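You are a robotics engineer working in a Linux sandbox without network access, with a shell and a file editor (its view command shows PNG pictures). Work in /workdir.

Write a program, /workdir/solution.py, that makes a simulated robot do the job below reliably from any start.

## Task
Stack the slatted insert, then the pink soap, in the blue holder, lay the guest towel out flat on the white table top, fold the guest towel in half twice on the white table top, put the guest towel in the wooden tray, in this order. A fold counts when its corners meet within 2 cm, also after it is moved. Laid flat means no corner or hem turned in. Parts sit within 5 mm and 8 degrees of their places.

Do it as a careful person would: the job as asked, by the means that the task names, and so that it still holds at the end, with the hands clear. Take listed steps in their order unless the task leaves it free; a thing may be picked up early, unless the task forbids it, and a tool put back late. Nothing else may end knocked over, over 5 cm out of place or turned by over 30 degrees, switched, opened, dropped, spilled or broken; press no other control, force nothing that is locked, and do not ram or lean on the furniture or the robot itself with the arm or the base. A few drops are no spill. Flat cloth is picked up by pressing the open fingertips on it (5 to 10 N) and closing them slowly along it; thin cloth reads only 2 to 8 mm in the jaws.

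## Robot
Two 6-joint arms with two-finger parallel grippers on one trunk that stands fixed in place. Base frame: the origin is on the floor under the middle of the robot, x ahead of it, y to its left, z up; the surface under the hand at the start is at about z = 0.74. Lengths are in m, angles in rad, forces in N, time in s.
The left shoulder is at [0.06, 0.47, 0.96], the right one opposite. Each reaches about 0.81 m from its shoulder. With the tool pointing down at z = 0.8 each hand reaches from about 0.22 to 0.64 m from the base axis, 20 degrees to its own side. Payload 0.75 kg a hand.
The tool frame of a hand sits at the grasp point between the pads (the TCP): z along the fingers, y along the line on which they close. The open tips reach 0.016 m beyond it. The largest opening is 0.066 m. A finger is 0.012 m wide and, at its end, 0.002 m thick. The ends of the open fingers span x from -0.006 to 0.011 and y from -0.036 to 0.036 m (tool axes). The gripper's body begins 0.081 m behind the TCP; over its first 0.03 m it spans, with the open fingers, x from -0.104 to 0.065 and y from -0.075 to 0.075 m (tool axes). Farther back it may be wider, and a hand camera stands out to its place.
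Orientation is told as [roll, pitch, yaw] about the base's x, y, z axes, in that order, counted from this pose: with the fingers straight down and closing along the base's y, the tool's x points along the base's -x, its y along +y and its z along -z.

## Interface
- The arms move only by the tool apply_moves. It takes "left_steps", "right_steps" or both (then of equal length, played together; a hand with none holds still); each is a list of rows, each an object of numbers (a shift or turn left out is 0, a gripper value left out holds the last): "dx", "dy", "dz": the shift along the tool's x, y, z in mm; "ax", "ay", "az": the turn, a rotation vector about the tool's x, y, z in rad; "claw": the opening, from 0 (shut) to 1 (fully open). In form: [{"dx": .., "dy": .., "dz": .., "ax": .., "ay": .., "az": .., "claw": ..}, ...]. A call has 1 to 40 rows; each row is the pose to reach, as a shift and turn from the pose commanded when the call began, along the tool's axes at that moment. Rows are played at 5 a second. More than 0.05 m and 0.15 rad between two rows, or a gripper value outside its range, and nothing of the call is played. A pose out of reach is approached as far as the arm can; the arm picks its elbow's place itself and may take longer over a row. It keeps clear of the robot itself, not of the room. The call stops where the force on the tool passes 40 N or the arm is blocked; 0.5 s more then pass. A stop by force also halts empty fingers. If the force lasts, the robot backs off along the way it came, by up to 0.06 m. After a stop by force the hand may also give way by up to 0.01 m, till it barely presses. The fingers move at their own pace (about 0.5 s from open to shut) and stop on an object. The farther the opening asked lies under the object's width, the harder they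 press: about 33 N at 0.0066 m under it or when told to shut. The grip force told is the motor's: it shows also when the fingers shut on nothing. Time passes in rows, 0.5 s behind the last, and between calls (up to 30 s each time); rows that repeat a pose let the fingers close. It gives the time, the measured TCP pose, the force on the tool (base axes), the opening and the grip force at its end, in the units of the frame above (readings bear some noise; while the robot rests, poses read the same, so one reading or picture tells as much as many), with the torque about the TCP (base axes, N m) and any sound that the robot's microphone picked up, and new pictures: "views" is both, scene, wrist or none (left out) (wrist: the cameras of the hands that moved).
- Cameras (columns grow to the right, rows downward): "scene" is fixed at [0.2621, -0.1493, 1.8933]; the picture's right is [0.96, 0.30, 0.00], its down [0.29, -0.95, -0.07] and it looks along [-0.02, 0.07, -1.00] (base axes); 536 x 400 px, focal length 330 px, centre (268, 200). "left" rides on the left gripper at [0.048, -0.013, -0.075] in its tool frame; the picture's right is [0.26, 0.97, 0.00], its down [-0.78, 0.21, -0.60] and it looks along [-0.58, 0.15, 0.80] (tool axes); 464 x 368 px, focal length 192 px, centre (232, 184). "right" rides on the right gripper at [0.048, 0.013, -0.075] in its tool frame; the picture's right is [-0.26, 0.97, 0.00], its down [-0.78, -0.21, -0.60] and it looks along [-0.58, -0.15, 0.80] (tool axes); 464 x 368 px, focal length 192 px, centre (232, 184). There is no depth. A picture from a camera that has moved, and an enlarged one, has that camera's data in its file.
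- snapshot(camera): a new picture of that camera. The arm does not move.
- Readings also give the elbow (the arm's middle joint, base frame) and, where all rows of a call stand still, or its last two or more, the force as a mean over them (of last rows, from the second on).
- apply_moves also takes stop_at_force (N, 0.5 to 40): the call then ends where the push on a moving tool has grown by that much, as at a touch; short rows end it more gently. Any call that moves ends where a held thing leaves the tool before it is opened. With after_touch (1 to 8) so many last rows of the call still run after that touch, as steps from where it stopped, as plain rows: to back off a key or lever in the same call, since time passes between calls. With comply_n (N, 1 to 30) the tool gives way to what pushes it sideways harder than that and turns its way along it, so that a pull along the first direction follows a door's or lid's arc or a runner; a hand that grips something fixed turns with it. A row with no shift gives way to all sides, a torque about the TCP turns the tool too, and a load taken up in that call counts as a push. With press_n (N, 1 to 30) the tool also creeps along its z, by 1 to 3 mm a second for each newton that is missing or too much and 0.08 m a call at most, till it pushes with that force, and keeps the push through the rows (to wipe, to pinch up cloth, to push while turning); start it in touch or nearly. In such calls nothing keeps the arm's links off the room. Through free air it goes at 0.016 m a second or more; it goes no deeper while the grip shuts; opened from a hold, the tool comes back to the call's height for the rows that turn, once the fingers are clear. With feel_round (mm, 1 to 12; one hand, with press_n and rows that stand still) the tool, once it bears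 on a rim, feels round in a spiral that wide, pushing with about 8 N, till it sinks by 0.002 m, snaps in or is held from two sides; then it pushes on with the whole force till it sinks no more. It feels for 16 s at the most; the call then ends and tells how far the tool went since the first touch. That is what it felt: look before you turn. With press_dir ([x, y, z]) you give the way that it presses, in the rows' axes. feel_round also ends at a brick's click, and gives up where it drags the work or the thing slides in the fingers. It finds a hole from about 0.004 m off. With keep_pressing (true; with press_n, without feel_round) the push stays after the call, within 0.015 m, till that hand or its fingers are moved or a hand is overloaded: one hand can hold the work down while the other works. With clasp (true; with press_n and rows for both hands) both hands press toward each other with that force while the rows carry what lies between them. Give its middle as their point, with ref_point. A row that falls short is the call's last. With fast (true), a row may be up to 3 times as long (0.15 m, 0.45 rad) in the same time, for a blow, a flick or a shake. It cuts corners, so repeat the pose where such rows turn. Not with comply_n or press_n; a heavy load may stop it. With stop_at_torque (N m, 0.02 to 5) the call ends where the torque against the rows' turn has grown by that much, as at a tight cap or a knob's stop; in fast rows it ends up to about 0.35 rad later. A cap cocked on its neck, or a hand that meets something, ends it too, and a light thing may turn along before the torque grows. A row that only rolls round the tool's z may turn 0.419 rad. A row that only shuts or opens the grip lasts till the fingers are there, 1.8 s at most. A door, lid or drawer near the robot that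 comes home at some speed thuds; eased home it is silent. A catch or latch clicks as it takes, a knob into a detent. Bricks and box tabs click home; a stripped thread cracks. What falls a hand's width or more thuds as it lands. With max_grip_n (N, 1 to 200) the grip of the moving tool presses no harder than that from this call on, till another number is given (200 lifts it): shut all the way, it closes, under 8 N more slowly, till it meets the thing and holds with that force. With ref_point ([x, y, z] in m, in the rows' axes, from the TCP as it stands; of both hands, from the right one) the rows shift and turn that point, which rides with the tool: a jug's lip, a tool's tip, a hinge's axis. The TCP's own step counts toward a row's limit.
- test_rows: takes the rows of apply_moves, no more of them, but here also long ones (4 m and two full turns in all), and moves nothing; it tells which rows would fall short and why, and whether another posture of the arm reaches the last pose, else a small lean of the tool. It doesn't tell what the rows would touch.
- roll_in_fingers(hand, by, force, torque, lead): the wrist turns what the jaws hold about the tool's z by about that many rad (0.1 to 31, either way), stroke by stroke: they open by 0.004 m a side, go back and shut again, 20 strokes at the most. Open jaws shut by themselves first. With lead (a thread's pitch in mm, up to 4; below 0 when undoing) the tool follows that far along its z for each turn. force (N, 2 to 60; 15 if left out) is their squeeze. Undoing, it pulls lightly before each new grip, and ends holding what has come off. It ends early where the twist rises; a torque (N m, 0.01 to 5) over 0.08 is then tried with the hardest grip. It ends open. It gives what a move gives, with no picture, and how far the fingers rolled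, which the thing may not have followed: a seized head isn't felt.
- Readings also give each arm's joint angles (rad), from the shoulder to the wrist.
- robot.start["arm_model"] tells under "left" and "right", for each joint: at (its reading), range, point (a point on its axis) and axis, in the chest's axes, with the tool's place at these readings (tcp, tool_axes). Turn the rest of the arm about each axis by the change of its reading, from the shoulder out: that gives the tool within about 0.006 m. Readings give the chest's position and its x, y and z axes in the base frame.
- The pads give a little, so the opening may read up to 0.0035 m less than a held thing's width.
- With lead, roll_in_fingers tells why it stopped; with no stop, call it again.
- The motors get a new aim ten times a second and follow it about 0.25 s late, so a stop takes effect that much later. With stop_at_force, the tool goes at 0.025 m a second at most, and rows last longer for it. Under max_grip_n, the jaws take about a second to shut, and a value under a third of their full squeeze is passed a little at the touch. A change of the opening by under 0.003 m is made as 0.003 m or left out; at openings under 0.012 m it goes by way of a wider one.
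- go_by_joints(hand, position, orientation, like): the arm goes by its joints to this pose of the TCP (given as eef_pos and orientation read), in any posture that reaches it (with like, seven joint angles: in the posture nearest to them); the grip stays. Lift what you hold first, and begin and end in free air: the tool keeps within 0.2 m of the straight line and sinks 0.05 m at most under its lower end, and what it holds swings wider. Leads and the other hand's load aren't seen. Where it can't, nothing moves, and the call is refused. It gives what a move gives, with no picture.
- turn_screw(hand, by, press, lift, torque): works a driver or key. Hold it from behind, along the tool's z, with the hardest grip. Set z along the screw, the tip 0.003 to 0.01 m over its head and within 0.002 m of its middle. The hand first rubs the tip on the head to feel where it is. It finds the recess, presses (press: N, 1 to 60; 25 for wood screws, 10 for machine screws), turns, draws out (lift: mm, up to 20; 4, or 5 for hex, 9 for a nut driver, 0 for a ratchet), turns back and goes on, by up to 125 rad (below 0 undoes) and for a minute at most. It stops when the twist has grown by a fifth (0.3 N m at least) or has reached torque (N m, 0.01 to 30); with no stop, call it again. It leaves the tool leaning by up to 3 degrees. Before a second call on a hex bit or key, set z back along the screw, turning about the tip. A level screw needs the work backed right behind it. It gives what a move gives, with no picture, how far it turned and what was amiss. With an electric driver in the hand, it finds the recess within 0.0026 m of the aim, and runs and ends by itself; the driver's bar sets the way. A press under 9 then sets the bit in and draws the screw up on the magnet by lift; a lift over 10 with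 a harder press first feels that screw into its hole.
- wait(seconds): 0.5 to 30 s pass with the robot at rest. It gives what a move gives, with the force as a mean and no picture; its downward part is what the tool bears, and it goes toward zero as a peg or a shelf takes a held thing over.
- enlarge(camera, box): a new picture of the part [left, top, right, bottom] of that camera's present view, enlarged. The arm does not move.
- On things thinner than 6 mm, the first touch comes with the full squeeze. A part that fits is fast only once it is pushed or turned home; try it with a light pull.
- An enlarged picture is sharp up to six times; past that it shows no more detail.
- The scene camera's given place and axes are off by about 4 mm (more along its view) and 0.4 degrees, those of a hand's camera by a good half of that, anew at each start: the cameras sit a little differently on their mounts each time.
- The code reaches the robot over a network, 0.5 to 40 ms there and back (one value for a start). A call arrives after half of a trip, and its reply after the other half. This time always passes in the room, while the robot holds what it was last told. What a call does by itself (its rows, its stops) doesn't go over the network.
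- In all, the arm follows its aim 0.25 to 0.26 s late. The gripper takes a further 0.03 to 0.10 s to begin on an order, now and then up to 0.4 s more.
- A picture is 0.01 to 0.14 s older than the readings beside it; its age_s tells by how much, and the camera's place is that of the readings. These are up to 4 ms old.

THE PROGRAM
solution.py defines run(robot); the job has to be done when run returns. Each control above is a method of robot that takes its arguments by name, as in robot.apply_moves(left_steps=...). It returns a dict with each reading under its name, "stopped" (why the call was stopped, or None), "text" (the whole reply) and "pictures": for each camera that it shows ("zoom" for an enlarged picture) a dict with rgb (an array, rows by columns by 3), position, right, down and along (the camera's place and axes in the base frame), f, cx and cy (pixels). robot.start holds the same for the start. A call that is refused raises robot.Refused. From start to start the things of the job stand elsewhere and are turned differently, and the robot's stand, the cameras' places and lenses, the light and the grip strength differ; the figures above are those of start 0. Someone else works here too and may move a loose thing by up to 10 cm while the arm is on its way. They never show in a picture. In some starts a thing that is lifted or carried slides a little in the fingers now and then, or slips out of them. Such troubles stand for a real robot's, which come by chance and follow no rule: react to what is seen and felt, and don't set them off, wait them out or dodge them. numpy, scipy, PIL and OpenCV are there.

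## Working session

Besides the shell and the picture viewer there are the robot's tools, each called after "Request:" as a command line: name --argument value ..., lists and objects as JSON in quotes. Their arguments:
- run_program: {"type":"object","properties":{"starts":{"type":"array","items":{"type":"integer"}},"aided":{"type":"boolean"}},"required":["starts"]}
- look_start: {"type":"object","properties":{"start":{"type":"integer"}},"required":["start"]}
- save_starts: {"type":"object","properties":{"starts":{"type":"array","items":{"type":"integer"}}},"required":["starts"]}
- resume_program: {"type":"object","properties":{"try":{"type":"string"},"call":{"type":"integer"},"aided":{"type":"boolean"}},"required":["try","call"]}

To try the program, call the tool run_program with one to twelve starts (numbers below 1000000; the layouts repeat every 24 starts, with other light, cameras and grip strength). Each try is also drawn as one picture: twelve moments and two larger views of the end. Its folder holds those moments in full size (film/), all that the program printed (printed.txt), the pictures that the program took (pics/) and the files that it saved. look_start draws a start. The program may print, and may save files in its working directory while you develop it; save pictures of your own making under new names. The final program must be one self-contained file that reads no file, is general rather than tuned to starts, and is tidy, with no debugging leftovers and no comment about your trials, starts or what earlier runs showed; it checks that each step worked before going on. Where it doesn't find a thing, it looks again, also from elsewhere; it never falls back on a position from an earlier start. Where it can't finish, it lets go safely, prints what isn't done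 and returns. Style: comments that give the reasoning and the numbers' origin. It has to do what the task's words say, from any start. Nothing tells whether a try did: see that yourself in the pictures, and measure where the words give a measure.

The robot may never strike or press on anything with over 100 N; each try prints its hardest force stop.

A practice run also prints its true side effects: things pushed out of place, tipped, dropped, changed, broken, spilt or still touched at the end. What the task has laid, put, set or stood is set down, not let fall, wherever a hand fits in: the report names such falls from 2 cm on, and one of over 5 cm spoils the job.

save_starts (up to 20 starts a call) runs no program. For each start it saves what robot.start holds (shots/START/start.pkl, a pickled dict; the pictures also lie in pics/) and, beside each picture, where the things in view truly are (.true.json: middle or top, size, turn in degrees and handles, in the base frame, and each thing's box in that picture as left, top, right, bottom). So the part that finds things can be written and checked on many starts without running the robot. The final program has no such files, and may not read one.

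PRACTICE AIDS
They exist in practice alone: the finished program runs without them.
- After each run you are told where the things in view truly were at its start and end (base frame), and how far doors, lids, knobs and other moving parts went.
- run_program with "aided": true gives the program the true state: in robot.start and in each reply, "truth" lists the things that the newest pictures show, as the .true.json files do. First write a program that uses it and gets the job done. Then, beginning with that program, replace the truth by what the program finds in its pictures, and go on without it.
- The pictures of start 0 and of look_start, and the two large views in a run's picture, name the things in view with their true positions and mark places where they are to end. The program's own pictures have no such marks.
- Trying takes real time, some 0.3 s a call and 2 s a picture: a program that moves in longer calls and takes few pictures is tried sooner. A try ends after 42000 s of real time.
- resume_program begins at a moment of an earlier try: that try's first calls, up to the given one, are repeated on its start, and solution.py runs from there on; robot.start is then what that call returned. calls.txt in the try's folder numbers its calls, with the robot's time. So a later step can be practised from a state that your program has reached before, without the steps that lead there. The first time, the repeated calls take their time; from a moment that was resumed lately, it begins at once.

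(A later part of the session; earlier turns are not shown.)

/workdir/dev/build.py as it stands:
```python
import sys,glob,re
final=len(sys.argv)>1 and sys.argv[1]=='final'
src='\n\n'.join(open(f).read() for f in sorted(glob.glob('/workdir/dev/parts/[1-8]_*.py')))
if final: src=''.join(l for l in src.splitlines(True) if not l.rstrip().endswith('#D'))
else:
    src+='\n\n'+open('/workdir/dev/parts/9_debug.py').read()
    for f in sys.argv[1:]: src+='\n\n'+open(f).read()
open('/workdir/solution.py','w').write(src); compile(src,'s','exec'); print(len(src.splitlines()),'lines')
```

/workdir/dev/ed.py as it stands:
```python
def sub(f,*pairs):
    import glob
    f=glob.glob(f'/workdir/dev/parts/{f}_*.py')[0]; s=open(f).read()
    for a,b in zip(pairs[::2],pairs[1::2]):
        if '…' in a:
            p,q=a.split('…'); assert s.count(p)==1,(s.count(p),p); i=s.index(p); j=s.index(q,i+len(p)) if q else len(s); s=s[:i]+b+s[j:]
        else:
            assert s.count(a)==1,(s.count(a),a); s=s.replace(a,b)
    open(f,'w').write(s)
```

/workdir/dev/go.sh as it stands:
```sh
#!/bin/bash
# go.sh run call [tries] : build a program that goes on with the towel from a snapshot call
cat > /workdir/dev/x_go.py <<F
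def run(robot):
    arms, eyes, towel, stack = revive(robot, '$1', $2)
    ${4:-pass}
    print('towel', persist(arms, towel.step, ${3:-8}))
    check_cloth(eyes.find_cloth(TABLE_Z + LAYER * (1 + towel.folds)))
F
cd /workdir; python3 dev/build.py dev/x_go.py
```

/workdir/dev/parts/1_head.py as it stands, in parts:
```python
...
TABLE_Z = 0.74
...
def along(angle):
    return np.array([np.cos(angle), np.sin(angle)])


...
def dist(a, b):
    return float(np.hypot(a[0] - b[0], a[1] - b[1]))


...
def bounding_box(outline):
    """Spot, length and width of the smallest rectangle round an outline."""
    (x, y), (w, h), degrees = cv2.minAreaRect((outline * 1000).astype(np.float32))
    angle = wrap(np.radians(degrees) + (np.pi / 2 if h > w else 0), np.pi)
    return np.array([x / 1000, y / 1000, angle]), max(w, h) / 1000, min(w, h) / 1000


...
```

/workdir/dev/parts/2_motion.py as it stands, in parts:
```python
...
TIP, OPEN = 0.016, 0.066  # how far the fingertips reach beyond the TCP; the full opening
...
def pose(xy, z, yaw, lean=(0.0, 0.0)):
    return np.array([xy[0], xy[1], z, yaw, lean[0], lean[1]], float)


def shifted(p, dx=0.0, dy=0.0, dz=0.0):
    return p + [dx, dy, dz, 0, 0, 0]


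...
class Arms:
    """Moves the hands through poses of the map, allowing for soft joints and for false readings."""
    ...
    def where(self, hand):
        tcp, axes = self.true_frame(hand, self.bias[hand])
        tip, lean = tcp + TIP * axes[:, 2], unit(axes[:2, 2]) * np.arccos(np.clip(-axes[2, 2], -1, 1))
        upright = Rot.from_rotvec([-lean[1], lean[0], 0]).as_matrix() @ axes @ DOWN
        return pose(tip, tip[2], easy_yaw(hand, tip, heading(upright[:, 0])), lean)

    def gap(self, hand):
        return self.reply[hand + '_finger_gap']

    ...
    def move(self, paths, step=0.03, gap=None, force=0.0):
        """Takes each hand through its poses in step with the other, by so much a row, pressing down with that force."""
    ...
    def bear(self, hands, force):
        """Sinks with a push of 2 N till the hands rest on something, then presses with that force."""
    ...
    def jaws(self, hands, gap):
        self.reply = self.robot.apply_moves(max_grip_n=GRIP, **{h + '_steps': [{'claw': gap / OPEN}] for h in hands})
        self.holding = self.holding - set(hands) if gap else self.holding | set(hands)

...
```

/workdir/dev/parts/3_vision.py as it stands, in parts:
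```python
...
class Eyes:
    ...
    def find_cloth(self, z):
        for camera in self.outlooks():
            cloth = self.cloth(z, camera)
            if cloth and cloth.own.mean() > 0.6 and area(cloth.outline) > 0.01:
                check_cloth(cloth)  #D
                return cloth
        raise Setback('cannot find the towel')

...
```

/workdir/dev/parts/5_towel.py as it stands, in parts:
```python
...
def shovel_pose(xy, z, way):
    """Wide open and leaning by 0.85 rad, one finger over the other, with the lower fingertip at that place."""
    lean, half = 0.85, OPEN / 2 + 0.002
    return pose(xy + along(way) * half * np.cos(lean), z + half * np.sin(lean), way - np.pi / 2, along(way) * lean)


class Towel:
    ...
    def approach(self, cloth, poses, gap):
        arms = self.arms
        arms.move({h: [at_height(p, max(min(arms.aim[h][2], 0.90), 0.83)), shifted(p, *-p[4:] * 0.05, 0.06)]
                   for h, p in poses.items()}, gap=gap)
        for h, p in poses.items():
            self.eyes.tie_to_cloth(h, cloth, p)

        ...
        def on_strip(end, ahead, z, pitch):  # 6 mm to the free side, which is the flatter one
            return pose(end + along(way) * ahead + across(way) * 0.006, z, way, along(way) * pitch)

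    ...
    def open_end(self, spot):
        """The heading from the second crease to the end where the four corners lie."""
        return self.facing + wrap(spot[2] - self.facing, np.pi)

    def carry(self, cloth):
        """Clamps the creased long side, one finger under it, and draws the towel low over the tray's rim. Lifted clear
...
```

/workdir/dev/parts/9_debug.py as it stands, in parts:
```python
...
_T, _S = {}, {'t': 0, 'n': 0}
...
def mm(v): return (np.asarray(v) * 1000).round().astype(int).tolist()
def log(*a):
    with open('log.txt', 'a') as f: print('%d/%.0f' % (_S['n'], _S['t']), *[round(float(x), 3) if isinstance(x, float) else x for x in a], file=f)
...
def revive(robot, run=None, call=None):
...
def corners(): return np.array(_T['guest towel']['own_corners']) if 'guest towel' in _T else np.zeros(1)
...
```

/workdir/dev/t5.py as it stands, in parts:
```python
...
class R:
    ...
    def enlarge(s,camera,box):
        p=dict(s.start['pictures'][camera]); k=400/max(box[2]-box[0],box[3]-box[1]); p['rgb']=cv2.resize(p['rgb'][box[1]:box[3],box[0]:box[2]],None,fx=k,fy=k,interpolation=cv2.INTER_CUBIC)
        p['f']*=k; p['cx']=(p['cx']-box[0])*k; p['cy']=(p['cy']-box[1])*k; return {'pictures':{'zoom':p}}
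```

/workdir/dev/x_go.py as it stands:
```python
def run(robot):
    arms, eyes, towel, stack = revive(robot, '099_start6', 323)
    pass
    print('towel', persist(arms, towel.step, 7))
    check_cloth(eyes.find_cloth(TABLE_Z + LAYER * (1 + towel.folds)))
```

Request:
resume_program --try "099_start6" --call 323 --aided true

```text
start 6: the program ran to its end; ended at 676 s after 141 calls; force stops 0; side effects: none; picture: runs/100_start6/film.png
truly, at the start (base frame, m): soap holder middle [0.526, 0.171, 0.748], turned 62.0 degrees; slatted insert middle [0.624, 0.336, 0.748], turned 39.0 degrees; guest soap middle [0.545, -0.054, 0.753], turned -126.0 degrees; guest towel middle [0.297, 0.215, 0.758], its own corners [[0.284, 0.311, 0.743], [0.249, 0.185, 0.743], [0.359, 0.044, 0.743], [0.371, 0.322, 0.743]], 34% lying open; white table top top [0.52, -0.12, 0.74], turned -90.0 degrees; towel tray top [0.433, -0.378, 0.746], turned -89.0 degrees; wooden tray middle [0.433, -0.378, 0.751], turned -89.0 degrees
truly, at the end (base frame, m): soap holder middle [0.566, 0.427, 0.748], turned 63.0 degrees; slatted insert middle [0.566, 0.427, 0.754], turned 63.0 degrees; guest soap middle [0.566, 0.426, 0.776], turned 63.0 degrees; guest towel middle [0.439, -0.382, 0.76], its own corners [[0.538, -0.31, 0.753], [0.532, -0.331, 0.764], [0.543, -0.347, 0.76], [0.536, -0.334, 0.755]], 28% lying open; white table top top [0.52, -0.12, 0.74], turned -90.0 degrees; towel tray top [0.433, -0.378, 0.746], turned -89.0 degrees; wooden tray middle [0.433, -0.378, 0.751], turned -89.0 degrees
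Setback: the pinch did not take the cloth
Setback: the pinch did not take the cloth
Setback: the towel is not where it was
towel False
```

```bash
cd /workdir && cat > dev/lg.sh <<'E'
#!/bin/bash
# lg.sh run [exclude] [width]: towel part of a log
f=$(ls /workdir/runs/$1/log.txt)
(grep -q 'sees tray' $f && sed -n '/sees tray/,$p' $f || cat $f) | grep -v -E "${2:-tie . True|sees|sides|pinch \(|survey scene t|pair}" | sed -E 's/, /,/g; s/\],\[/ /g; s/  +/ /g' | cut -c1-${3:-170}
E
dev/lg.sh '100*' 'sides'; python3 dev/pp.py 5 0.5 100s6:0-999z
```

```text
327/466 cloth 0.985 [400,3,-1557] [401,283] TRUE 1.0 [[253,-186,743 247,200,743 522,212,743 527,-187,743]]
329/471 tie l True [1,0,0,1,1,0] rest [0,1] 41
330/471 tie r True [2,0,0,2,3,1] rest [0,1] 44
335/476 pinch ('l',[527,194,740,-2346,0,0 0,1,1],5.5) ('r',[531,-183,740,2366,0,0 -2,-2,0],5.8)
337/481 gaps [27,23]
342/490 lower [[473,189 454,-204]] [[445,-197,748 464,198,748 402,201,811 404,-177,810]]
349/500 cloth 0.502 [394,-4,1519] [401,143] TRUE 0.52 [[445,-198,746 464,198,747 459,190,751 447,-194,753]]
351/504 tie l True [-3,-7,6,-11,-27,-8] rest [1,6] 100
357/509 pinch ('l',[408,180,746,-1619,-38,-799 0,0,9],10.3)
359/514 gaps [34]
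359/514 SETBACK the pinch did not take the cloth
364/519 cloth 0.498 [393,-1,1525] [399,141] TRUE 0.51 [[445,-195,746 461,200,746 452,199,752 447,-191,753]]
366/523 tie l True [1,3,2,6,3,0] rest [1,3] 82
371/528 pinch ('l',[409,183,746,-1621,-40,-799 1,1,13],10.9)
373/533 gaps [46]
373/533 SETBACK the pinch did not take the cloth
378/539 cloth 0.498 [395,3,1512] [402,141] TRUE 0.52 [[444,-193,746 465,200,746 451,200,751 445,-189,753]]
380/543 tie l True [0,0,0,-6,1,-2] rest [1,2] 73
385/548 pinch ('l',[413,186,746,-1637,-53,-798 2,1,13],9.8)
387/553 gaps [95]
390/555 cloth 0.465 [395,318,-1560] [429,141] TRUE 0.43 [[458,113,746 409,488,809 414,472,841 459,116,752]]
390/555 end [397,104] -1.558 0.009
397/567 cloth 0.262 [397,193,-1558] [205,146] TRUE 0.28 [[456,103,745 461,118,760 443,100,755 457,106,751]]
399/567 survey scene t [441,-388,9] 1.00 e[8,-10,-8]
399/567 extent [112,685] -1567
401/571 tie l True [0,1,-3,-10,-10,2] rest [0,1] 47
413/587 cloth 0.269 [420,51,87] [207,149] TRUE 0.27 [[503,133,745 489,137,760 506,121,755 500,135,751]]
415/587 survey scene t [441,-388,9] 1.00 e[8,-10,-9]
415/587 extent [124,520] 78
418/593 tie r True [-1,7,4,7,-19,14] rest [0,3] 72
424/604 clamp 0.009 [-1,41,-3,-5,3,-4]
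426/604 survey scene t [442,-389,12] 0.72 e[9,-11,-6]
446/644 cloth 0.297 [448,-403,-106] [209,194] TRUE 0.28 [[538,-310,753 532,-331,764 543,-347,760 536,-334,755]]
448/650 SETBACK the towel is not where it was
464/676 cloth 0.276 [446,-411,-92] [203,199] TRUE 0.28 [[538,-310,753 532,-331,764 543,-347,760 536,-334,755]]
464/676 cloth 0.276 [446,-411,-92] [203,199] TRUE 0.28 [[538,-310,753 532,-331,764 543,-347,760 536,-334,755]]
```

View /workdir/m1.png

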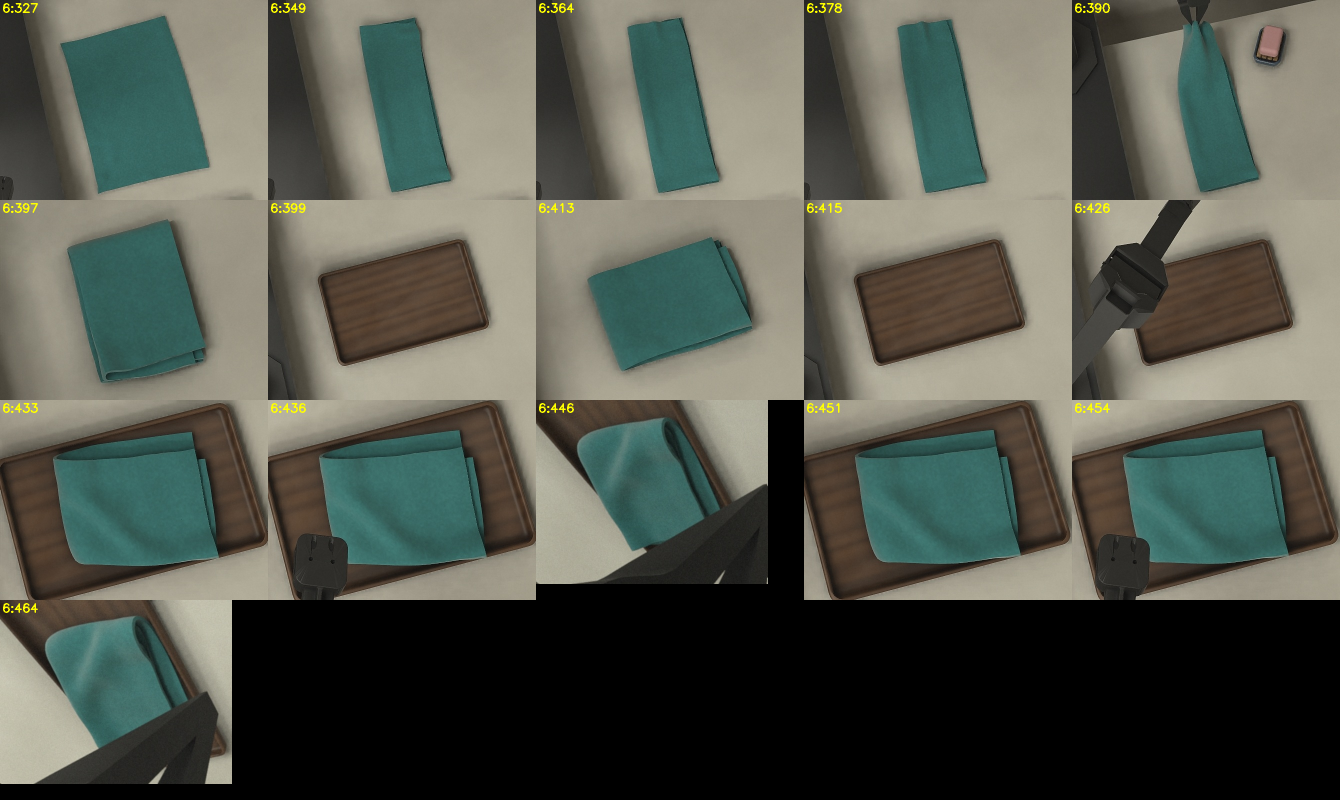

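```bash
cd /workdir && cat dev/exp089.py | head -60; cd dev && cat >> parts/9_debug.py <<'E'
def rel(tag=''):
    c = corners()
    if c.ndim < 2: return
    o = _S.setdefault('order', np.argsort(c[:, 2])); c = c[o]
    log('  REL', tag, mm(c[0]), mm(c[1:] - c[0]), 'max', mm(max(dist(a, b) for a, b in combinations(c, 2))))
E
cat > x1.py <<'E'
def run(robot):
    arms, eyes, towel, stack = revive(robot, '100_start6', 412)
    play = Arms.play; jaws = Arms.jaws
    def tell(t):
        arms.robot.snapshot(camera='scene'); rel(t + str(mm(arms.where(RIGHT)[:3])) + ' g%.1f' % (arms.gap(RIGHT) * 1000))
    def p2(self, frames, gap=None):
        n = max(map(len, frames.values()))
        for i in range(0, n, 4 if _S.get('on') else 99):
            play(self, {h: f[i:i + (4 if _S.get('on') else 99)] for h, f in frames.items()}, gap)
            if _S.get('on'): tell('m')
    def j2(self, h, g):
        tell('pre'); jaws(self, h, g); tell('jaws'); _S['on'] = 1
    Arms.play = p2; Arms.jaws = j2
    cloth = eyes.find_cloth(TABLE_Z + .015); rel('start')
    towel.carry(cloth)
E
cd ..; python3 dev/build.py dev/x1.py; sed -n '408,416p' runs/100_start6/calls.txt
```

```text
import sys; sys.path.insert(0,'/workdir/dev')
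from dbg import *
def run(robot):
    a=Arms(robot); d=D(a); L,R='left','right'
    for h in HANDS: a.sync(h)
    t,ins=.85,.02; zc,off=variant([(.815,.03),(.80,.06)])
    def rep(t,w,c=(.48,-.1,.75)):
        C=quiet(d,c=c,half=.3); E=(C-C[1])[[0,3,2]]
        print(t,*[','.join(map(str,e)) for e in mm(np.c_[E[:,:2]@w,cross(w,E[:,:2]),E[:,2]])],'|',*mm(C[1]),a.gap(R))
        return bounding_box(View(d.zoom).outlines('towel',.755)[0])
    c,ln,wd,ang=rep('',along(.18)); u=along(ang+np.pi/2); ap=c-u*wd/2+along(ang)*off; hu=heading(u); yaw=hu-np.pi/2
    S=lambda s,z:shovel(ap+u*s,z,u,t,.066,yaw)
    W=lambda:robot.enlarge(camera=R,box=[110,30,330,230])
    a.move({R:[pose(ap-u*.02,.9,yaw,u*.4),S(-.02,.84),S(-.02,.76)]},gap=.066); a.move({R:S(-.02,.745)},step=.005); a.bear([R],.5)
    a.move({R:shifted(a.aim[R],*(u*(ins+.02)))},step=.006)
    a.jaws([R],0.,1,max_grip_n=15); 
    p=a.aim[R]; T=np.array([.564,-.248]); v=along(np.radians(-17)); T=T+v*off; hn=heading(v)+np.pi/2; n=along(hn)
    P=lambda xy,z,h:pose(xy,z,h-np.pi/2,along(h)*t)
    a.move({R:[P(p[:2],zc,hu),P(T+n*.16-v*off*2,zc,hu)]},step=.015); rep('before',along(.18))
    a.move({R:P(T+n*.04,zc,hn)},step=.015); rep('rim',v)
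    a.move({R:[P(T-n*.015,zc-.01,hn),P(T-n*.045,.778,hn)]},step=.01)
    a.jaws([R],.035,1); a.move({R:[P(T-n*.075,.80,hn),P(T-n*.10,.88,hn),pose([.3,-.5],1,0)]},step=.015); rep('end',v)
1297 lines
408 577.4 s apply_moves
409 581.7 s apply_moves
410 583.0 s apply_moves
411 587.2 s apply_moves
412 587.2 s snapshot
413 587.2 s enlarge
414 587.2 s snapshot
415 587.2 s enlarge
416 591.0 s apply_moves
```

Request:
resume_program --try "100_start6" --call 412 --aided true

```text
start 6: the program ran to its end; ended at 624 s after 48 calls; force stops 0; side effects: none; picture: runs/101_start6/film.png
truly, at the start (base frame, m): soap holder middle [0.526, 0.171, 0.748], turned 62.0 degrees; slatted insert middle [0.624, 0.336, 0.748], turned 39.0 degrees; guest soap middle [0.545, -0.054, 0.753], turned -126.0 degrees; guest towel middle [0.297, 0.215, 0.758], its own corners [[0.284, 0.311, 0.743], [0.249, 0.185, 0.743], [0.359, 0.044, 0.743], [0.371, 0.322, 0.743]], 34% lying open; white table top top [0.52, -0.12, 0.74], turned -90.0 degrees; towel tray top [0.433, -0.378, 0.746], turned -89.0 degrees; wooden tray middle [0.433, -0.378, 0.751], turned -89.0 degrees
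truly, at the end (base frame, m): soap holder middle [0.566, 0.427, 0.748], turned 63.0 degrees; slatted insert middle [0.566, 0.427, 0.754], turned 63.0 degrees; guest soap middle [0.566, 0.426, 0.776], turned 63.0 degrees; guest towel middle [0.44, -0.383, 0.76], its own corners [[0.539, -0.311, 0.753], [0.532, -0.333, 0.764], [0.543, -0.349, 0.76], [0.536, -0.335, 0.755]], 28% lying open; white table top top [0.52, -0.12, 0.74], turned -90.0 degrees; towel tray top [0.433, -0.378, 0.746], turned -89.0 degrees; wooden tray middle [0.433, -0.378, 0.751], turned -89.0 degrees
```

```bash
cd /workdir && dev/lg.sh '101*'
```

```text
416/588 cloth 0.269 [421,51,89] [206,149] TRUE 0.27 [[503,133,745 489,137,760 506,121,755 500,135,751]]
416/588 REL start [503,133,745] [[-3,2,6 3,-12,10 -14,4,15]] max 23
425/601 REL pre[459,20,770] g66.1 [503,134,745] [[-3,1,6 4,-12,10 -14,4,14]] max 24
427/605 REL jaws[456,24,769] g8.7 [502,138,745] [[-3,1,6 3,-13,10 -14,3,14]] max 23
427/605 clamp 0.009 [-1,41,-2,-10,7,2]
431/606 REL m[447,22,807] g8.7 [504,123,746] [[-3,-11,4 2,-24,8 -13,-5,10]] max 24
433/608 REL m[446,-38,807] g8.7 [505,63,746] [[-3,-13,4 1,-26,8 -13,-7,10]] max 26
435/609 REL m[443,-96,809] g8.7 [503,2,746] [[-4,-13,4 0,-26,8 -14,-6,10]] max 26
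437/610 REL m[440,-156,811] g8.7 [500,-59,747] [[-5,-14,3 0,-27,7 -14,-7,8]] max 27
439/612 REL m[439,-214,813] g8.7 [499,-118,747] [[-5,-13,3 0,-27,7 -14,-7,8]] max 27
441/613 REL m[447,-267,812] g8.7 [515,-180,747] [[-7,-14,3 -4,-28,7 -15,-7,9]] max 28
443/615 REL m[465,-321,814] g8.7 [531,-219,748] [[-6,-16,1 0,-28,8 -14,-14,7]] max 28
445/616 REL m[472,-348,814] g8.7 [535,-233,749] [[-4,-21,7 2,-31,22 -10,-17,22]] max 31
447/617 REL m[474,-382,808] g8.7 [543,-280,769] [[-6,-22,-4 -1,-35,-7 -9,-19,4]] max 35
449/618 REL m[472,-414,798] g8.7 [539,-299,752] [[-4,-24,3 3,-38,8 -7,-21,12]] max 38
451/620 REL m[474,-439,777] g8.7 [538,-311,753] [[-2,-24,2 5,-38,7 -6,-22,11]] max 38
452/620 REL pre[474,-439,777] g8.7 [538,-311,753] [[-2,-24,2 5,-38,7 -6,-22,11]] max 38
454/620 REL jaws[474,-439,776] g35.0 [539,-311,753] [[-3,-24,2 4,-38,7 -7,-22,11]] max 38
456/622 REL m[475,-471,809] g35.0 [539,-311,753] [[-3,-24,2 4,-38,7 -7,-22,11]] max 38
458/623 REL m[475,-485,863] g35.0 [539,-311,753] [[-3,-24,2 4,-38,7 -7,-22,11]] max 38
460/624 REL m[476,-487,877] g35.0 [539,-311,753] [[-3,-24,2 4,-38,7 -7,-22,11]] max 38
```

```bash
cd /workdir && for r in runs/07[1-9]_* runs/08[1-9]_* runs/090*; do echo "== $r $(grep -h -E 'variant|t,ins' $r/solution.py | head -2 | cut -c1-150)"; head -8 $r/printed.txt | cut -c1-110; done
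```

```text
== runs/071_start3     t,ins=variant([(.95,.006),(.65,.0)])
variant 0 (0.95, 0.006)
start [[-15, -4, 23], [0, 0, 0], [-6, -5, 5], [-5, 11, 7]] [361, 247, 743] 0.773 0.0403
 right t 279.5 at [ 0.392  0.076  0.774 -0.181  0.168  0.931] err [  1   0   0 -10   6  -5] F [-2.4, -4.8, 1.8
shut [[-15, -4, 23], [0, 0, 0], [-6, -5, 5], [-6, 11, 7]] [361, 247, 743] 0.789 0.0104
hang [[22, 44, 20], [0, 0, 0], [-2, 6, -4], [17, 24, -1]] [407, -80, 779] 0.99 0.0063
touch [[17, 13, 18], [0, 0, 0], [20, -2, 0], [24, -5, 5]] [694, -228, 749] 0.913 0.0056
   !! None ['row 9 (row 9: joint 6 at its end (1 is at the shoulder); short by 0.007 m and 0.035 rad)']
laid [[17, 11, 20], [0, 0, 0], [20, -5, 0], [22, -7, 5]] [682, -228, 749] 0.846 0.0052
== runs/072_start3     t,ins=variant([(.95,.006),(.65,.0)])
variant 1 (0.65, 0.0)
start [[-15, -4, 23], [0, 0, 0], [-6, -5, 5], [-5, 11, 7]] [361, 247, 743] 0.773 0.0403
 right t 279.2 at [ 0.391  0.077  0.767 -0.174  0.109  0.639] err [-1 -1  0 -3 -1 -2] F [-3.1, -5.2, 1.7] gap 
shut [[-15, -4, 23], [0, 0, 0], [-6, -5, 5], [-5, 11, 7]] [361, 247, 743] 0.787 0.0096
hang [[23, 43, 37], [0, 0, 0], [4, 4, -3], [22, 11, -1]] [424, -64, 781] 0.995 0.0081
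touch [[-4, 26, 10], [0, 0, 0], [22, -4, 0], [35, -7, 1]] [668, -217, 749] 0.921 0.0074
   !! None ['row 11 (row 11: joint 6 at its end (1 is at the shoulder); short by 0.015 m and 0.017 rad)']
laid [[3, 26, 9], [0, 0, 0], [20, -10, 0], [29, -16, 4]] [665, -215, 749] 0.838 0.007
== runs/073_start3     t,ins,mode=variant([(1.0,.012,'F'),(1.0,.012,'H')])
variant 0 (1.0, 0.012, 'F')
   !! None ['row 34 (row 34: joint 6 at its end (1 is at the shoulder); short by 0.004 m and 0.035 rad)']
   !! None ['row 2 (row 2: joint 6 at its end (1 is at the shoulder); short by 0.005 m and 0.017 rad)']
   !! None ['row 2 (row 2: joint 6 at its end (1 is at the shoulder); short by 0.007 m and 0.017 rad)']
0.0
   !! None ['row 1 (row 1: joint 6 at its end (1 is at the shoulder); short by 0.017 m and 0.035 rad)']
hang [[-15, -4, 23], [-5, 11, 7], [-6, -5, 5]] [361, 247, 743] 0.0
touch [[-15, -4, 23], [-5, 11, 7], [-6, -5, 5]] [361, 247, 743] 0.0
== runs/074_start3     t,ins,mode=variant([(1.0,.012,'F'),(1.0,.012,'H')])
variant 1 (1.0, 0.012, 'H')
   !! None ['row 34 (row 34: joint 6 at its end (1 is at the shoulder); short by 0.004 m and 0.035 rad)']
   !! None ['row 2 (row 2: joint 6 at its end (1 is at the shoulder); short by 0.005 m and 0.017 rad)']
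   !! None ['row 2 (row 2: joint 6 at its end (1 is at the shoulder); short by 0.007 m and 0.017 rad)']
0.0
   !! None ['row 1 (row 1: joint 6 at its end (1 is at the shoulder); short by 0.018 m and 0.035 rad)']
rim [[-15, -4, 23], [-5, 11, 7], [-6, -5, 5]] [361, 247, 743] 0.0
   !! None ['row 1 (row 1: joint 6 at its end (1 is at the shoulder); short by 0.012 m and 0.017 rad)']
== runs/075_start3 
[403, 220] [201, 143] -1.56
end [[-10, 8, 23], [0, 0, 0], [-7, 1, 5], [5, 12, 7]] [518, 205, 743] 0.774
[477, 107] [198, 147] 0.59
== runs/076_start3     t,ins,z1,z2=variant([(1.0,.012,.925,.895),(1.0,.02,.93,.86)])
variant 0 (1.0, 0.012, 0.925, 0.895)
 [[-4, 12, 23], [11, 7, 7], [-5, 5, 5]] [518, 205, 743] 0.0403
0.0104
hang [[31, 26, 37], [24, 10, 11], [2, 6, 7]] [669, -248, 759] 0.0104
touch [[12, 22, 17], [30, 7, 4], [25, 7, 0]] [652, -230, 749] 0.0104
laid [[11, 18, 20], [29, 1, 5], [24, 2, 0]] [622, -218, 749] 0.0104
end [[11, 18, 20], [29, 2, 5], [24, 2, 0]] [622, -218, 749] 0.0503
== runs/077_start3     t,ins,z1,z2=variant([(1.0,.012,.925,.895),(1.0,.02,.93,.86)])
variant 1 (1.0, 0.02, 0.93, 0.86)
 [[-4, 12, 23], [11, 7, 7], [-5, 5, 5]] [518, 205, 743] 0.0403
0.0104
hang [[28, 20, 35], [18, 5, 9], [0, 8, 6]] [678, -243, 769] 0.01
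touch [[-2, 14, 22], [15, -1, 10], [8, 8, 4]] [679, -234, 749] 0.01
laid [[-2, 14, 22], [14, -1, 11], [8, 8, 5]] [628, -220, 749] 0.01
end [[-3, 14, 22], [14, -1, 11], [8, 8, 5]] [628, -220, 749] 0.05
== runs/078_start3     t,ins=variant([(1.0,.02),(1.05,.032)])
variant 0 (1.0, 0.02)
 -4,12,23 11,7,7 -5,5,5 | 518 205 743
0.0104
hang 29,19,35 20,3,9 1,8,6 | 697 -245 789
25 0.015 -12,12,22 8,-4,11 1,6,5 | 640 -217 749
35 0.015 -18,17,20 5,-8,12 -2,9,4 | 661 -232 749
45 0.015 -9,14,19 13,-12,11 5,8,5 | 657 -224 749
55 0.015 10,8,16 23,-18,0 13,5,1 | 647 -216 749
== runs/079_start3     t,ins=variant([(1.0,.02),(1.05,.032)])
variant 1 (1.05, 0.032)
 -4,12,23 11,7,7 -5,5,5 | 518 205 743
0.0104
hang 25,24,39 16,9,12 -1,11,11 | 701 -251 792
25 0.015 -20,14,23 1,2,10 -5,8,4 | 638 -218 749
35 0.015 -20,14,22 2,-4,10 -6,8,3 | 659 -230 750
45 0.015 -15,16,20 6,-7,10 -5,8,3 | 659 -226 750
55 0.015 2,18,19 23,-8,10 10,10,2 | 644 -224 749
== runs/081_start3     t,ins,zc=variant([(1.0,.025,.83),(1.05,.035,.81)])
variant 0 (1.0, 0.025, 0.83)
 -3,11,23 10,7,7 -5,4,5 | 543 163 743 0.0403
tip z 0.7344169080428998
0.0089
before 5,11,15 13,1,3 -3,6,4 | 682 -38 743 0.0089
rim -1,-1,22 15,-11,11 -2,-13,8 | 678 -143 745 0.0089
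laid 2,-10,17 16,-17,2 -1,-17,0 | 662 -192 755 0.0089
end 2,-10,17 16,-17,2 -1,-17,0 | 662 -192 755 0.0348
== runs/082_start3     t,ins,zc=variant([(1.0,.025,.83),(1.05,.035,.81)])
variant 1 (1.05, 0.035, 0.81)
 -3,11,23 10,7,7 -5,4,5 | 543 163 743 0.0403
tip z 0.7342272742354566
0.0089
before 3,10,19 12,1,6 -4,5,5 | 689 -18 743 0.0089
rim 2,-6,21 15,-13,9 -2,-14,6 | 682 -129 743 0.0085
laid 4,-10,14 17,-17,0 -1,-16,-2 | 665 -190 757 0.0085
end 4,-10,15 17,-17,0 -1,-16,-2 | 665 -190 757 0.0344
== runs/083_start3     t,ins=1.0,.025; zc,off=variant([(.865,0),(.91,0),(.85,.03)])
variant 0 (0.865, 0)
 -3,11,23 10,7,7 -5,4,5 | 543 163 743 0.0403
before 6,23,15 5,4,0 -9,5,5 | 666 -92 743 0.0089
rim -8,1,10 2,-12,1 -13,-15,4 | 652 -215 750 0.0089
laid -11,-4,16 4,-12,2 -11,-16,-1 | 659 -223 756 0.0089
end -13,-3,17 2,-11,2 -11,-16,-1 | 659 -223 756 0.0348
== runs/084_start3     t,ins=1.0,.025; zc,off=variant([(.865,0),(.91,0),(.85,.03)])
variant 1 (0.91, 0)
 -3,11,23 10,7,7 -5,4,5 | 543 163 743 0.0403
before 24,20,41 16,-3,23 -6,-2,26 | 646 -93 763 0.0089
rim 19,25,38 15,-1,21 -5,-5,25 | 603 -219 756 0.0089
laid 29,32,10 9,-7,-1 -11,-15,7 | 608 -228 749 0.0089
end 29,31,11 10,-5,0 -11,-15,7 | 608 -228 749 0.0348
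== runs/085_start3     t,ins=1.0,.025; zc,off=variant([(.865,0),(.91,0),(.85,.03)])
variant 2 (0.85, 0.03)
 -3,11,23 10,7,7 -5,4,5 | 543 163 743 0.0403
   !! None ['row 2 (row 2: joint 2 at its end (1 is at the shoulder); short by 0.006 m and 0.0 rad)']
before -3,11,23 10,7,7 -5,4,5 | 543 163 743 0.0
rim -8,8,23 6,11,7 -7,1,5 | 543 163 743 0.0
laid -8,8,23 6,11,7 -7,1,5 | 543 163 743 0.0
end -8,8,23 6,11,7 -7,1,5 | 543 163 743 0.0352
== runs/086_start3     t,ins,zc=variant([(1.0,.006,.815),(.75,.004,.815),(1.0,.014,.815)])
variant 0 (1.0, 0.006, 0.815)
 -3,11,23 10,7,7 -5,4,5 | 543 163 743 0.0403
shut -3,10,23 10,6,7 -6,3,5 | 544 164 743 0.0033
end 198,-154,22 208,-154,8 -4,-4,5 | 523 16 743 0.0352
== runs/087_start3     t,ins,zc=variant([(1.0,.006,.815),(.75,.004,.815),(1.0,.014,.815)])
variant 1 (0.75, 0.004, 0.815)
 -3,11,23 10,7,7 -5,4,5 | 543 163 743 0.0403
shut -4,11,23 9,6,7 -5,4,5 | 544 162 743 0.0085
end 4,-14,15 18,-22,1 0,-21,-1 | 668 -195 756 0.0352
== runs/088_start3     t,ins,zc=variant([(1.0,.006,.815),(.75,.004,.815),(1.0,.014,.815)])
variant 2 (1.0, 0.014, 0.815)
 -3,11,23 10,7,7 -5,4,5 | 543 163 743 0.0403
shut -3,10,23 10,6,7 -6,3,5 | 544 163 743 0.0089
end 1,-11,17 15,-17,2 -4,-16,0 | 666 -199 755 0.0355
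== runs/089_start3     t,ins=.85,.02; zc,off=variant([(.815,.03),(.80,.06)])
variant 0 (0.815, 0.03)
 -3,11,23 10,7,7 -5,4,5 | 543 163 743 0.0403
   !! None ['row 5 (row 5: joint 2 at its end (1 is at the shoulder); short by 0.008 m and 0.017 rad)']
before -2,11,21 11,4,8 -5,5,5 | 635 6 743 0.007
rim -3,11,20 11,4,7 -5,4,5 | 694 -143 743 0.007
end 1,2,22 14,-2,8 -2,0,6 | 677 -215 749 0.0352
== runs/090_start3     t,ins=.85,.02; zc,off=variant([(.815,.03),(.80,.06)])
variant 1 (0.8, 0.06)
 -3,11,23 10,7,7 -5,4,5 | 543 163 743 0.0403
   !! None ['row 1 (row 1: joint 2 at its end (1 is at the shoulder); short by 0.006 m and 0.0 rad)']
   !! None ['row 1 (row 1: joint 2 at its end (1 is at the shoulder); short by 0.006 m and 0.0 rad)']
before -3,11,23 10,7,7 -5,4,5 | 543 163 743 0.0
rim -8,8,23 6,11,7 -7,1,5 | 543 163 743 0.0
end -8,8,23 6,11,7 -7,1,5 | 543 163 743 0.0352
```

```bash
cd /workdir/dev && cat > x1.py <<'E'
def run(robot):
    arms, eyes, towel, stack = revive(robot, '100_start6', 412)
    cloth = eyes.find_cloth(TABLE_Z + .015); rel('start')
    def tell(t):
        arms.robot.enlarge(camera=RIGHT, box=[120, 60, 340, 250]); rel(t + ' g%.1f' % (arms.gap(RIGHT) * 1000))
    spot, _, width = bounding_box(cloth.outline); end = towel.open_end(spot); way = end + np.pi / 2
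    crease = spot[:2] - along(way) * width / 2 + along(end) * 0.03
    outside = shovel_pose(crease - along(way) * 0.02, TABLE_Z + 0.005, way)
    arms.move({RIGHT: pose(outside, 0.92, outside[3], outside[4:] / 2)})
    towel.approach(cloth, {RIGHT: outside}, OPEN)
    arms.move({RIGHT: outside}, step=0.006); arms.bear([RIGHT], 0.5)
    for d in (.02, .01, .01, .01):
        arms.move({RIGHT: shifted(arms.aim[RIGHT], *along(way) * d)}, step=0.006); tell('in')
    arms.jaws([RIGHT], 0.0); tell('shut')
    arms.move({RIGHT: shifted(arms.aim[RIGHT], dz=.015)}, step=0.006); tell('up')
    arms.move({RIGHT: shifted(arms.aim[RIGHT], dz=.03)}, step=0.006); tell('up')
    arms.move({RIGHT: shifted(arms.aim[RIGHT], dy=-.1)}, step=0.015); tell('drag')
E
cd ..; python3 dev/build.py dev/x1.py
```

```text
1299 lines
```

Request:
resume_program --try "100_start6" --call 412 --aided true

```text
start 6: the program ran to its end; ended at 612 s after 27 calls; force stops 0; side effects: guest towel is still touched; picture: runs/102_start6/film.png
truly, at the start (base frame, m): soap holder middle [0.526, 0.171, 0.748], turned 62.0 degrees; slatted insert middle [0.624, 0.336, 0.748], turned 39.0 degrees; guest soap middle [0.545, -0.054, 0.753], turned -126.0 degrees; guest towel middle [0.297, 0.215, 0.758], its own corners [[0.284, 0.311, 0.743], [0.249, 0.185, 0.743], [0.359, 0.044, 0.743], [0.371, 0.322, 0.743]], 34% lying open; white table top top [0.52, -0.12, 0.74], turned -90.0 degrees; towel tray top [0.433, -0.378, 0.746], turned -89.0 degrees; wooden tray middle [0.433, -0.378, 0.751], turned -89.0 degrees
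truly, at the end (base frame, m): soap holder middle [0.566, 0.427, 0.748], turned 63.0 degrees; slatted insert middle [0.566, 0.427, 0.754], turned 63.0 degrees; guest soap middle [0.566, 0.426, 0.776], turned 63.0 degrees; guest towel middle [0.413, -0.037, 0.768], its own corners [[0.503, 0.034, 0.746], [0.49, 0.027, 0.756], [0.506, 0.008, 0.754], [0.5, 0.021, 0.75]], 23% lying open; white table top top [0.52, -0.12, 0.74], turned -90.0 degrees; towel tray top [0.433, -0.378, 0.746], turned -89.0 degrees; wooden tray middle [0.433, -0.378, 0.751], turned -89.0 degrees
```

```bash
cd /workdir && dev/lg.sh '102*'; python3 dev/pp.py 4 0.7 102s6:422-999w
```

```text
416/588 cloth 0.269 [420,51,88] [207,149] TRUE 0.27 [[503,133,745 489,137,760 506,121,755 500,135,751]]
416/588 REL start [503,133,745] [[-3,2,6 3,-12,10 -14,4,15]] max 23
425/601 REL in g66.1 [503,133,745] [[-3,2,6 3,-12,10 -14,4,15]] max 23
427/602 REL in g66.1 [503,133,745] [[-3,2,6 3,-12,10 -14,4,15]] max 23
429/603 REL in g66.1 [503,135,745] [[-3,2,5 4,-12,10 -14,5,14]] max 25
431/604 REL in g66.1 [500,144,745] [[-4,1,5 3,-12,10 -15,3,14]] max 23
433/608 REL shut g9.1 [495,150,745] [[-3,1,6 5,-12,10 -14,3,14]] max 24
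435/609 REL up g9.1 [496,145,746] [[-3,-1,5 3,-15,9 -14,2,13]] max 24
437/610 REL up g9.1 [497,136,746] [[-2,-10,4 4,-23,8 -12,-5,10]] max 24
439/612 REL drag g9.1 [503,34,746] [[-3,-13,4 3,-26,8 -13,-7,10]] max 26
```

View /workdir/m1.png

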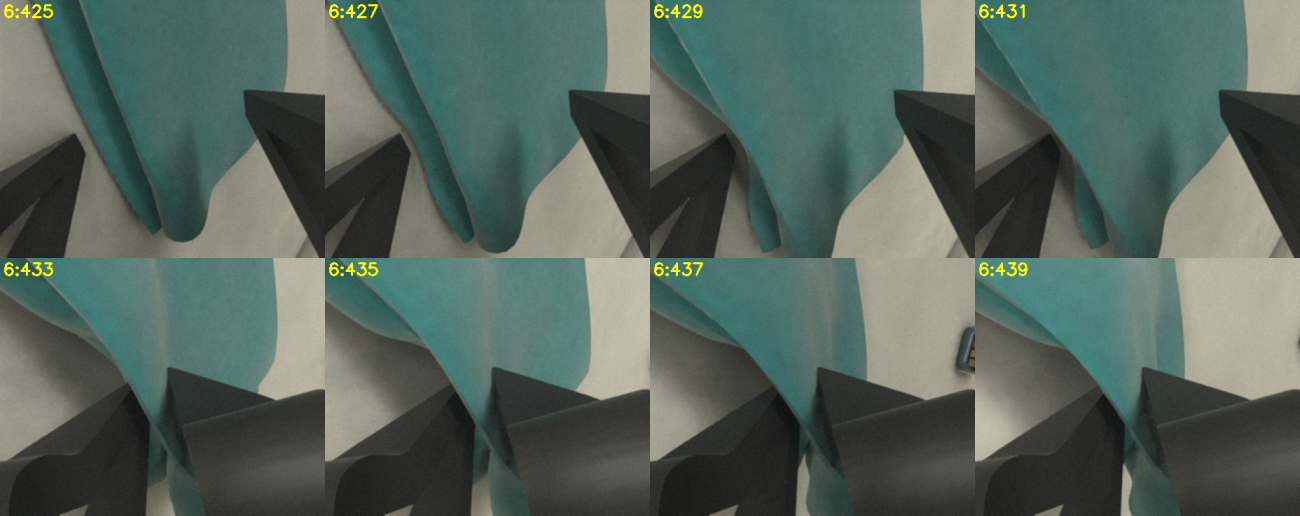

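```bash
cd /workdir; cd dev && python3 - <<'E'
from ed import sub
sub(3,"cv2.MORPH_OPEN, np.ones((5, 5), np.uint8))\n        dark[[0","cv2.MORPH_OPEN, np.ones((max(5, int(self.focal / 100)),) * 2, np.uint8))\n        dark[[0")
sub(5,"on_strip(left, 0.012, TABLE_Z + 0.006, 0.8)","on_strip(left, 0.017, TABLE_Z + 0.006, 0.8)")
E
./go.sh 100_start6 348 2
```

```text
1287 lines
```

Request:
resume_program --try "100_start6" --call 348 --aided true

```text
start 6: the program ran to its end; ended at 549 s after 38 calls; force stops 0; side effects: none; picture: runs/103_start6/film.png
truly, at the start (base frame, m): soap holder middle [0.526, 0.171, 0.748], turned 62.0 degrees; slatted insert middle [0.624, 0.336, 0.748], turned 39.0 degrees; guest soap middle [0.545, -0.054, 0.753], turned -126.0 degrees; guest towel middle [0.297, 0.215, 0.758], its own corners [[0.284, 0.311, 0.743], [0.249, 0.185, 0.743], [0.359, 0.044, 0.743], [0.371, 0.322, 0.743]], 34% lying open; white table top top [0.52, -0.12, 0.74], turned -90.0 degrees; towel tray top [0.433, -0.378, 0.746], turned -89.0 degrees; wooden tray middle [0.433, -0.378, 0.751], turned -89.0 degrees
truly, at the end (base frame, m): soap holder middle [0.566, 0.427, 0.748], turned 63.0 degrees; slatted insert middle [0.566, 0.427, 0.754], turned 63.0 degrees; guest soap middle [0.566, 0.426, 0.776], turned 63.0 degrees; guest towel middle [0.393, 0.203, 0.752], its own corners [[0.459, 0.108, 0.745], [0.465, 0.117, 0.758], [0.446, 0.103, 0.752], [0.46, 0.112, 0.75]], 26% lying open; white table top top [0.52, -0.12, 0.74], turned -90.0 degrees; towel tray top [0.433, -0.378, 0.746], turned -89.0 degrees
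Setback: the pinch did not take the cloth
towel False
```

```bash
cd /workdir && dev/lg.sh '103*' 'sides|survey'; python3 dev/pp.py 4 0.6 103s6:353-356w,357-999z
```

```text
352/500 cloth 0.502 [394,-4,1519] [401,143] TRUE 0.52 [[445,-198,746 464,198,747 459,190,751 447,-194,753]]
354/504 tie l True [-2,-7,5,-13,-27,-10] rest [1,5] 105
360/510 pinch ('l',[408,175,746,-1618,-38,-799 0,2,10],10.7)
362/515 gaps [38]
362/515 SETBACK the pinch did not take the cloth
367/521 cloth 0.497 [397,-5,1496] [399,143] TRUE 0.52 [[444,-198,746 474,193,747 448,196,751 445,-195,753]]
369/525 tie l True [1,2,2,9,4,-3] rest [1,2] 89
374/529 pinch ('l',[415,174,746,-1646,-60,-798 1,0,13],10.9)
376/535 gaps [80]
379/537 cloth 0.456 [398,328,-1559] [434,142] TRUE 0.41 [[461,121,746 394,489,803 403,480,847 462,125,751]]
379/537 end [400,112] -1.553 0.008
386/549 cloth 0.264 [400,196,-1553] [206,147] TRUE 0.26 [[459,108,745 465,117,758 446,103,752 460,112,750]]
386/549 cloth 0.264 [400,196,-1553] [206,147] TRUE 0.26 [[459,108,745 465,117,758 446,103,752 460,112,750]]
```

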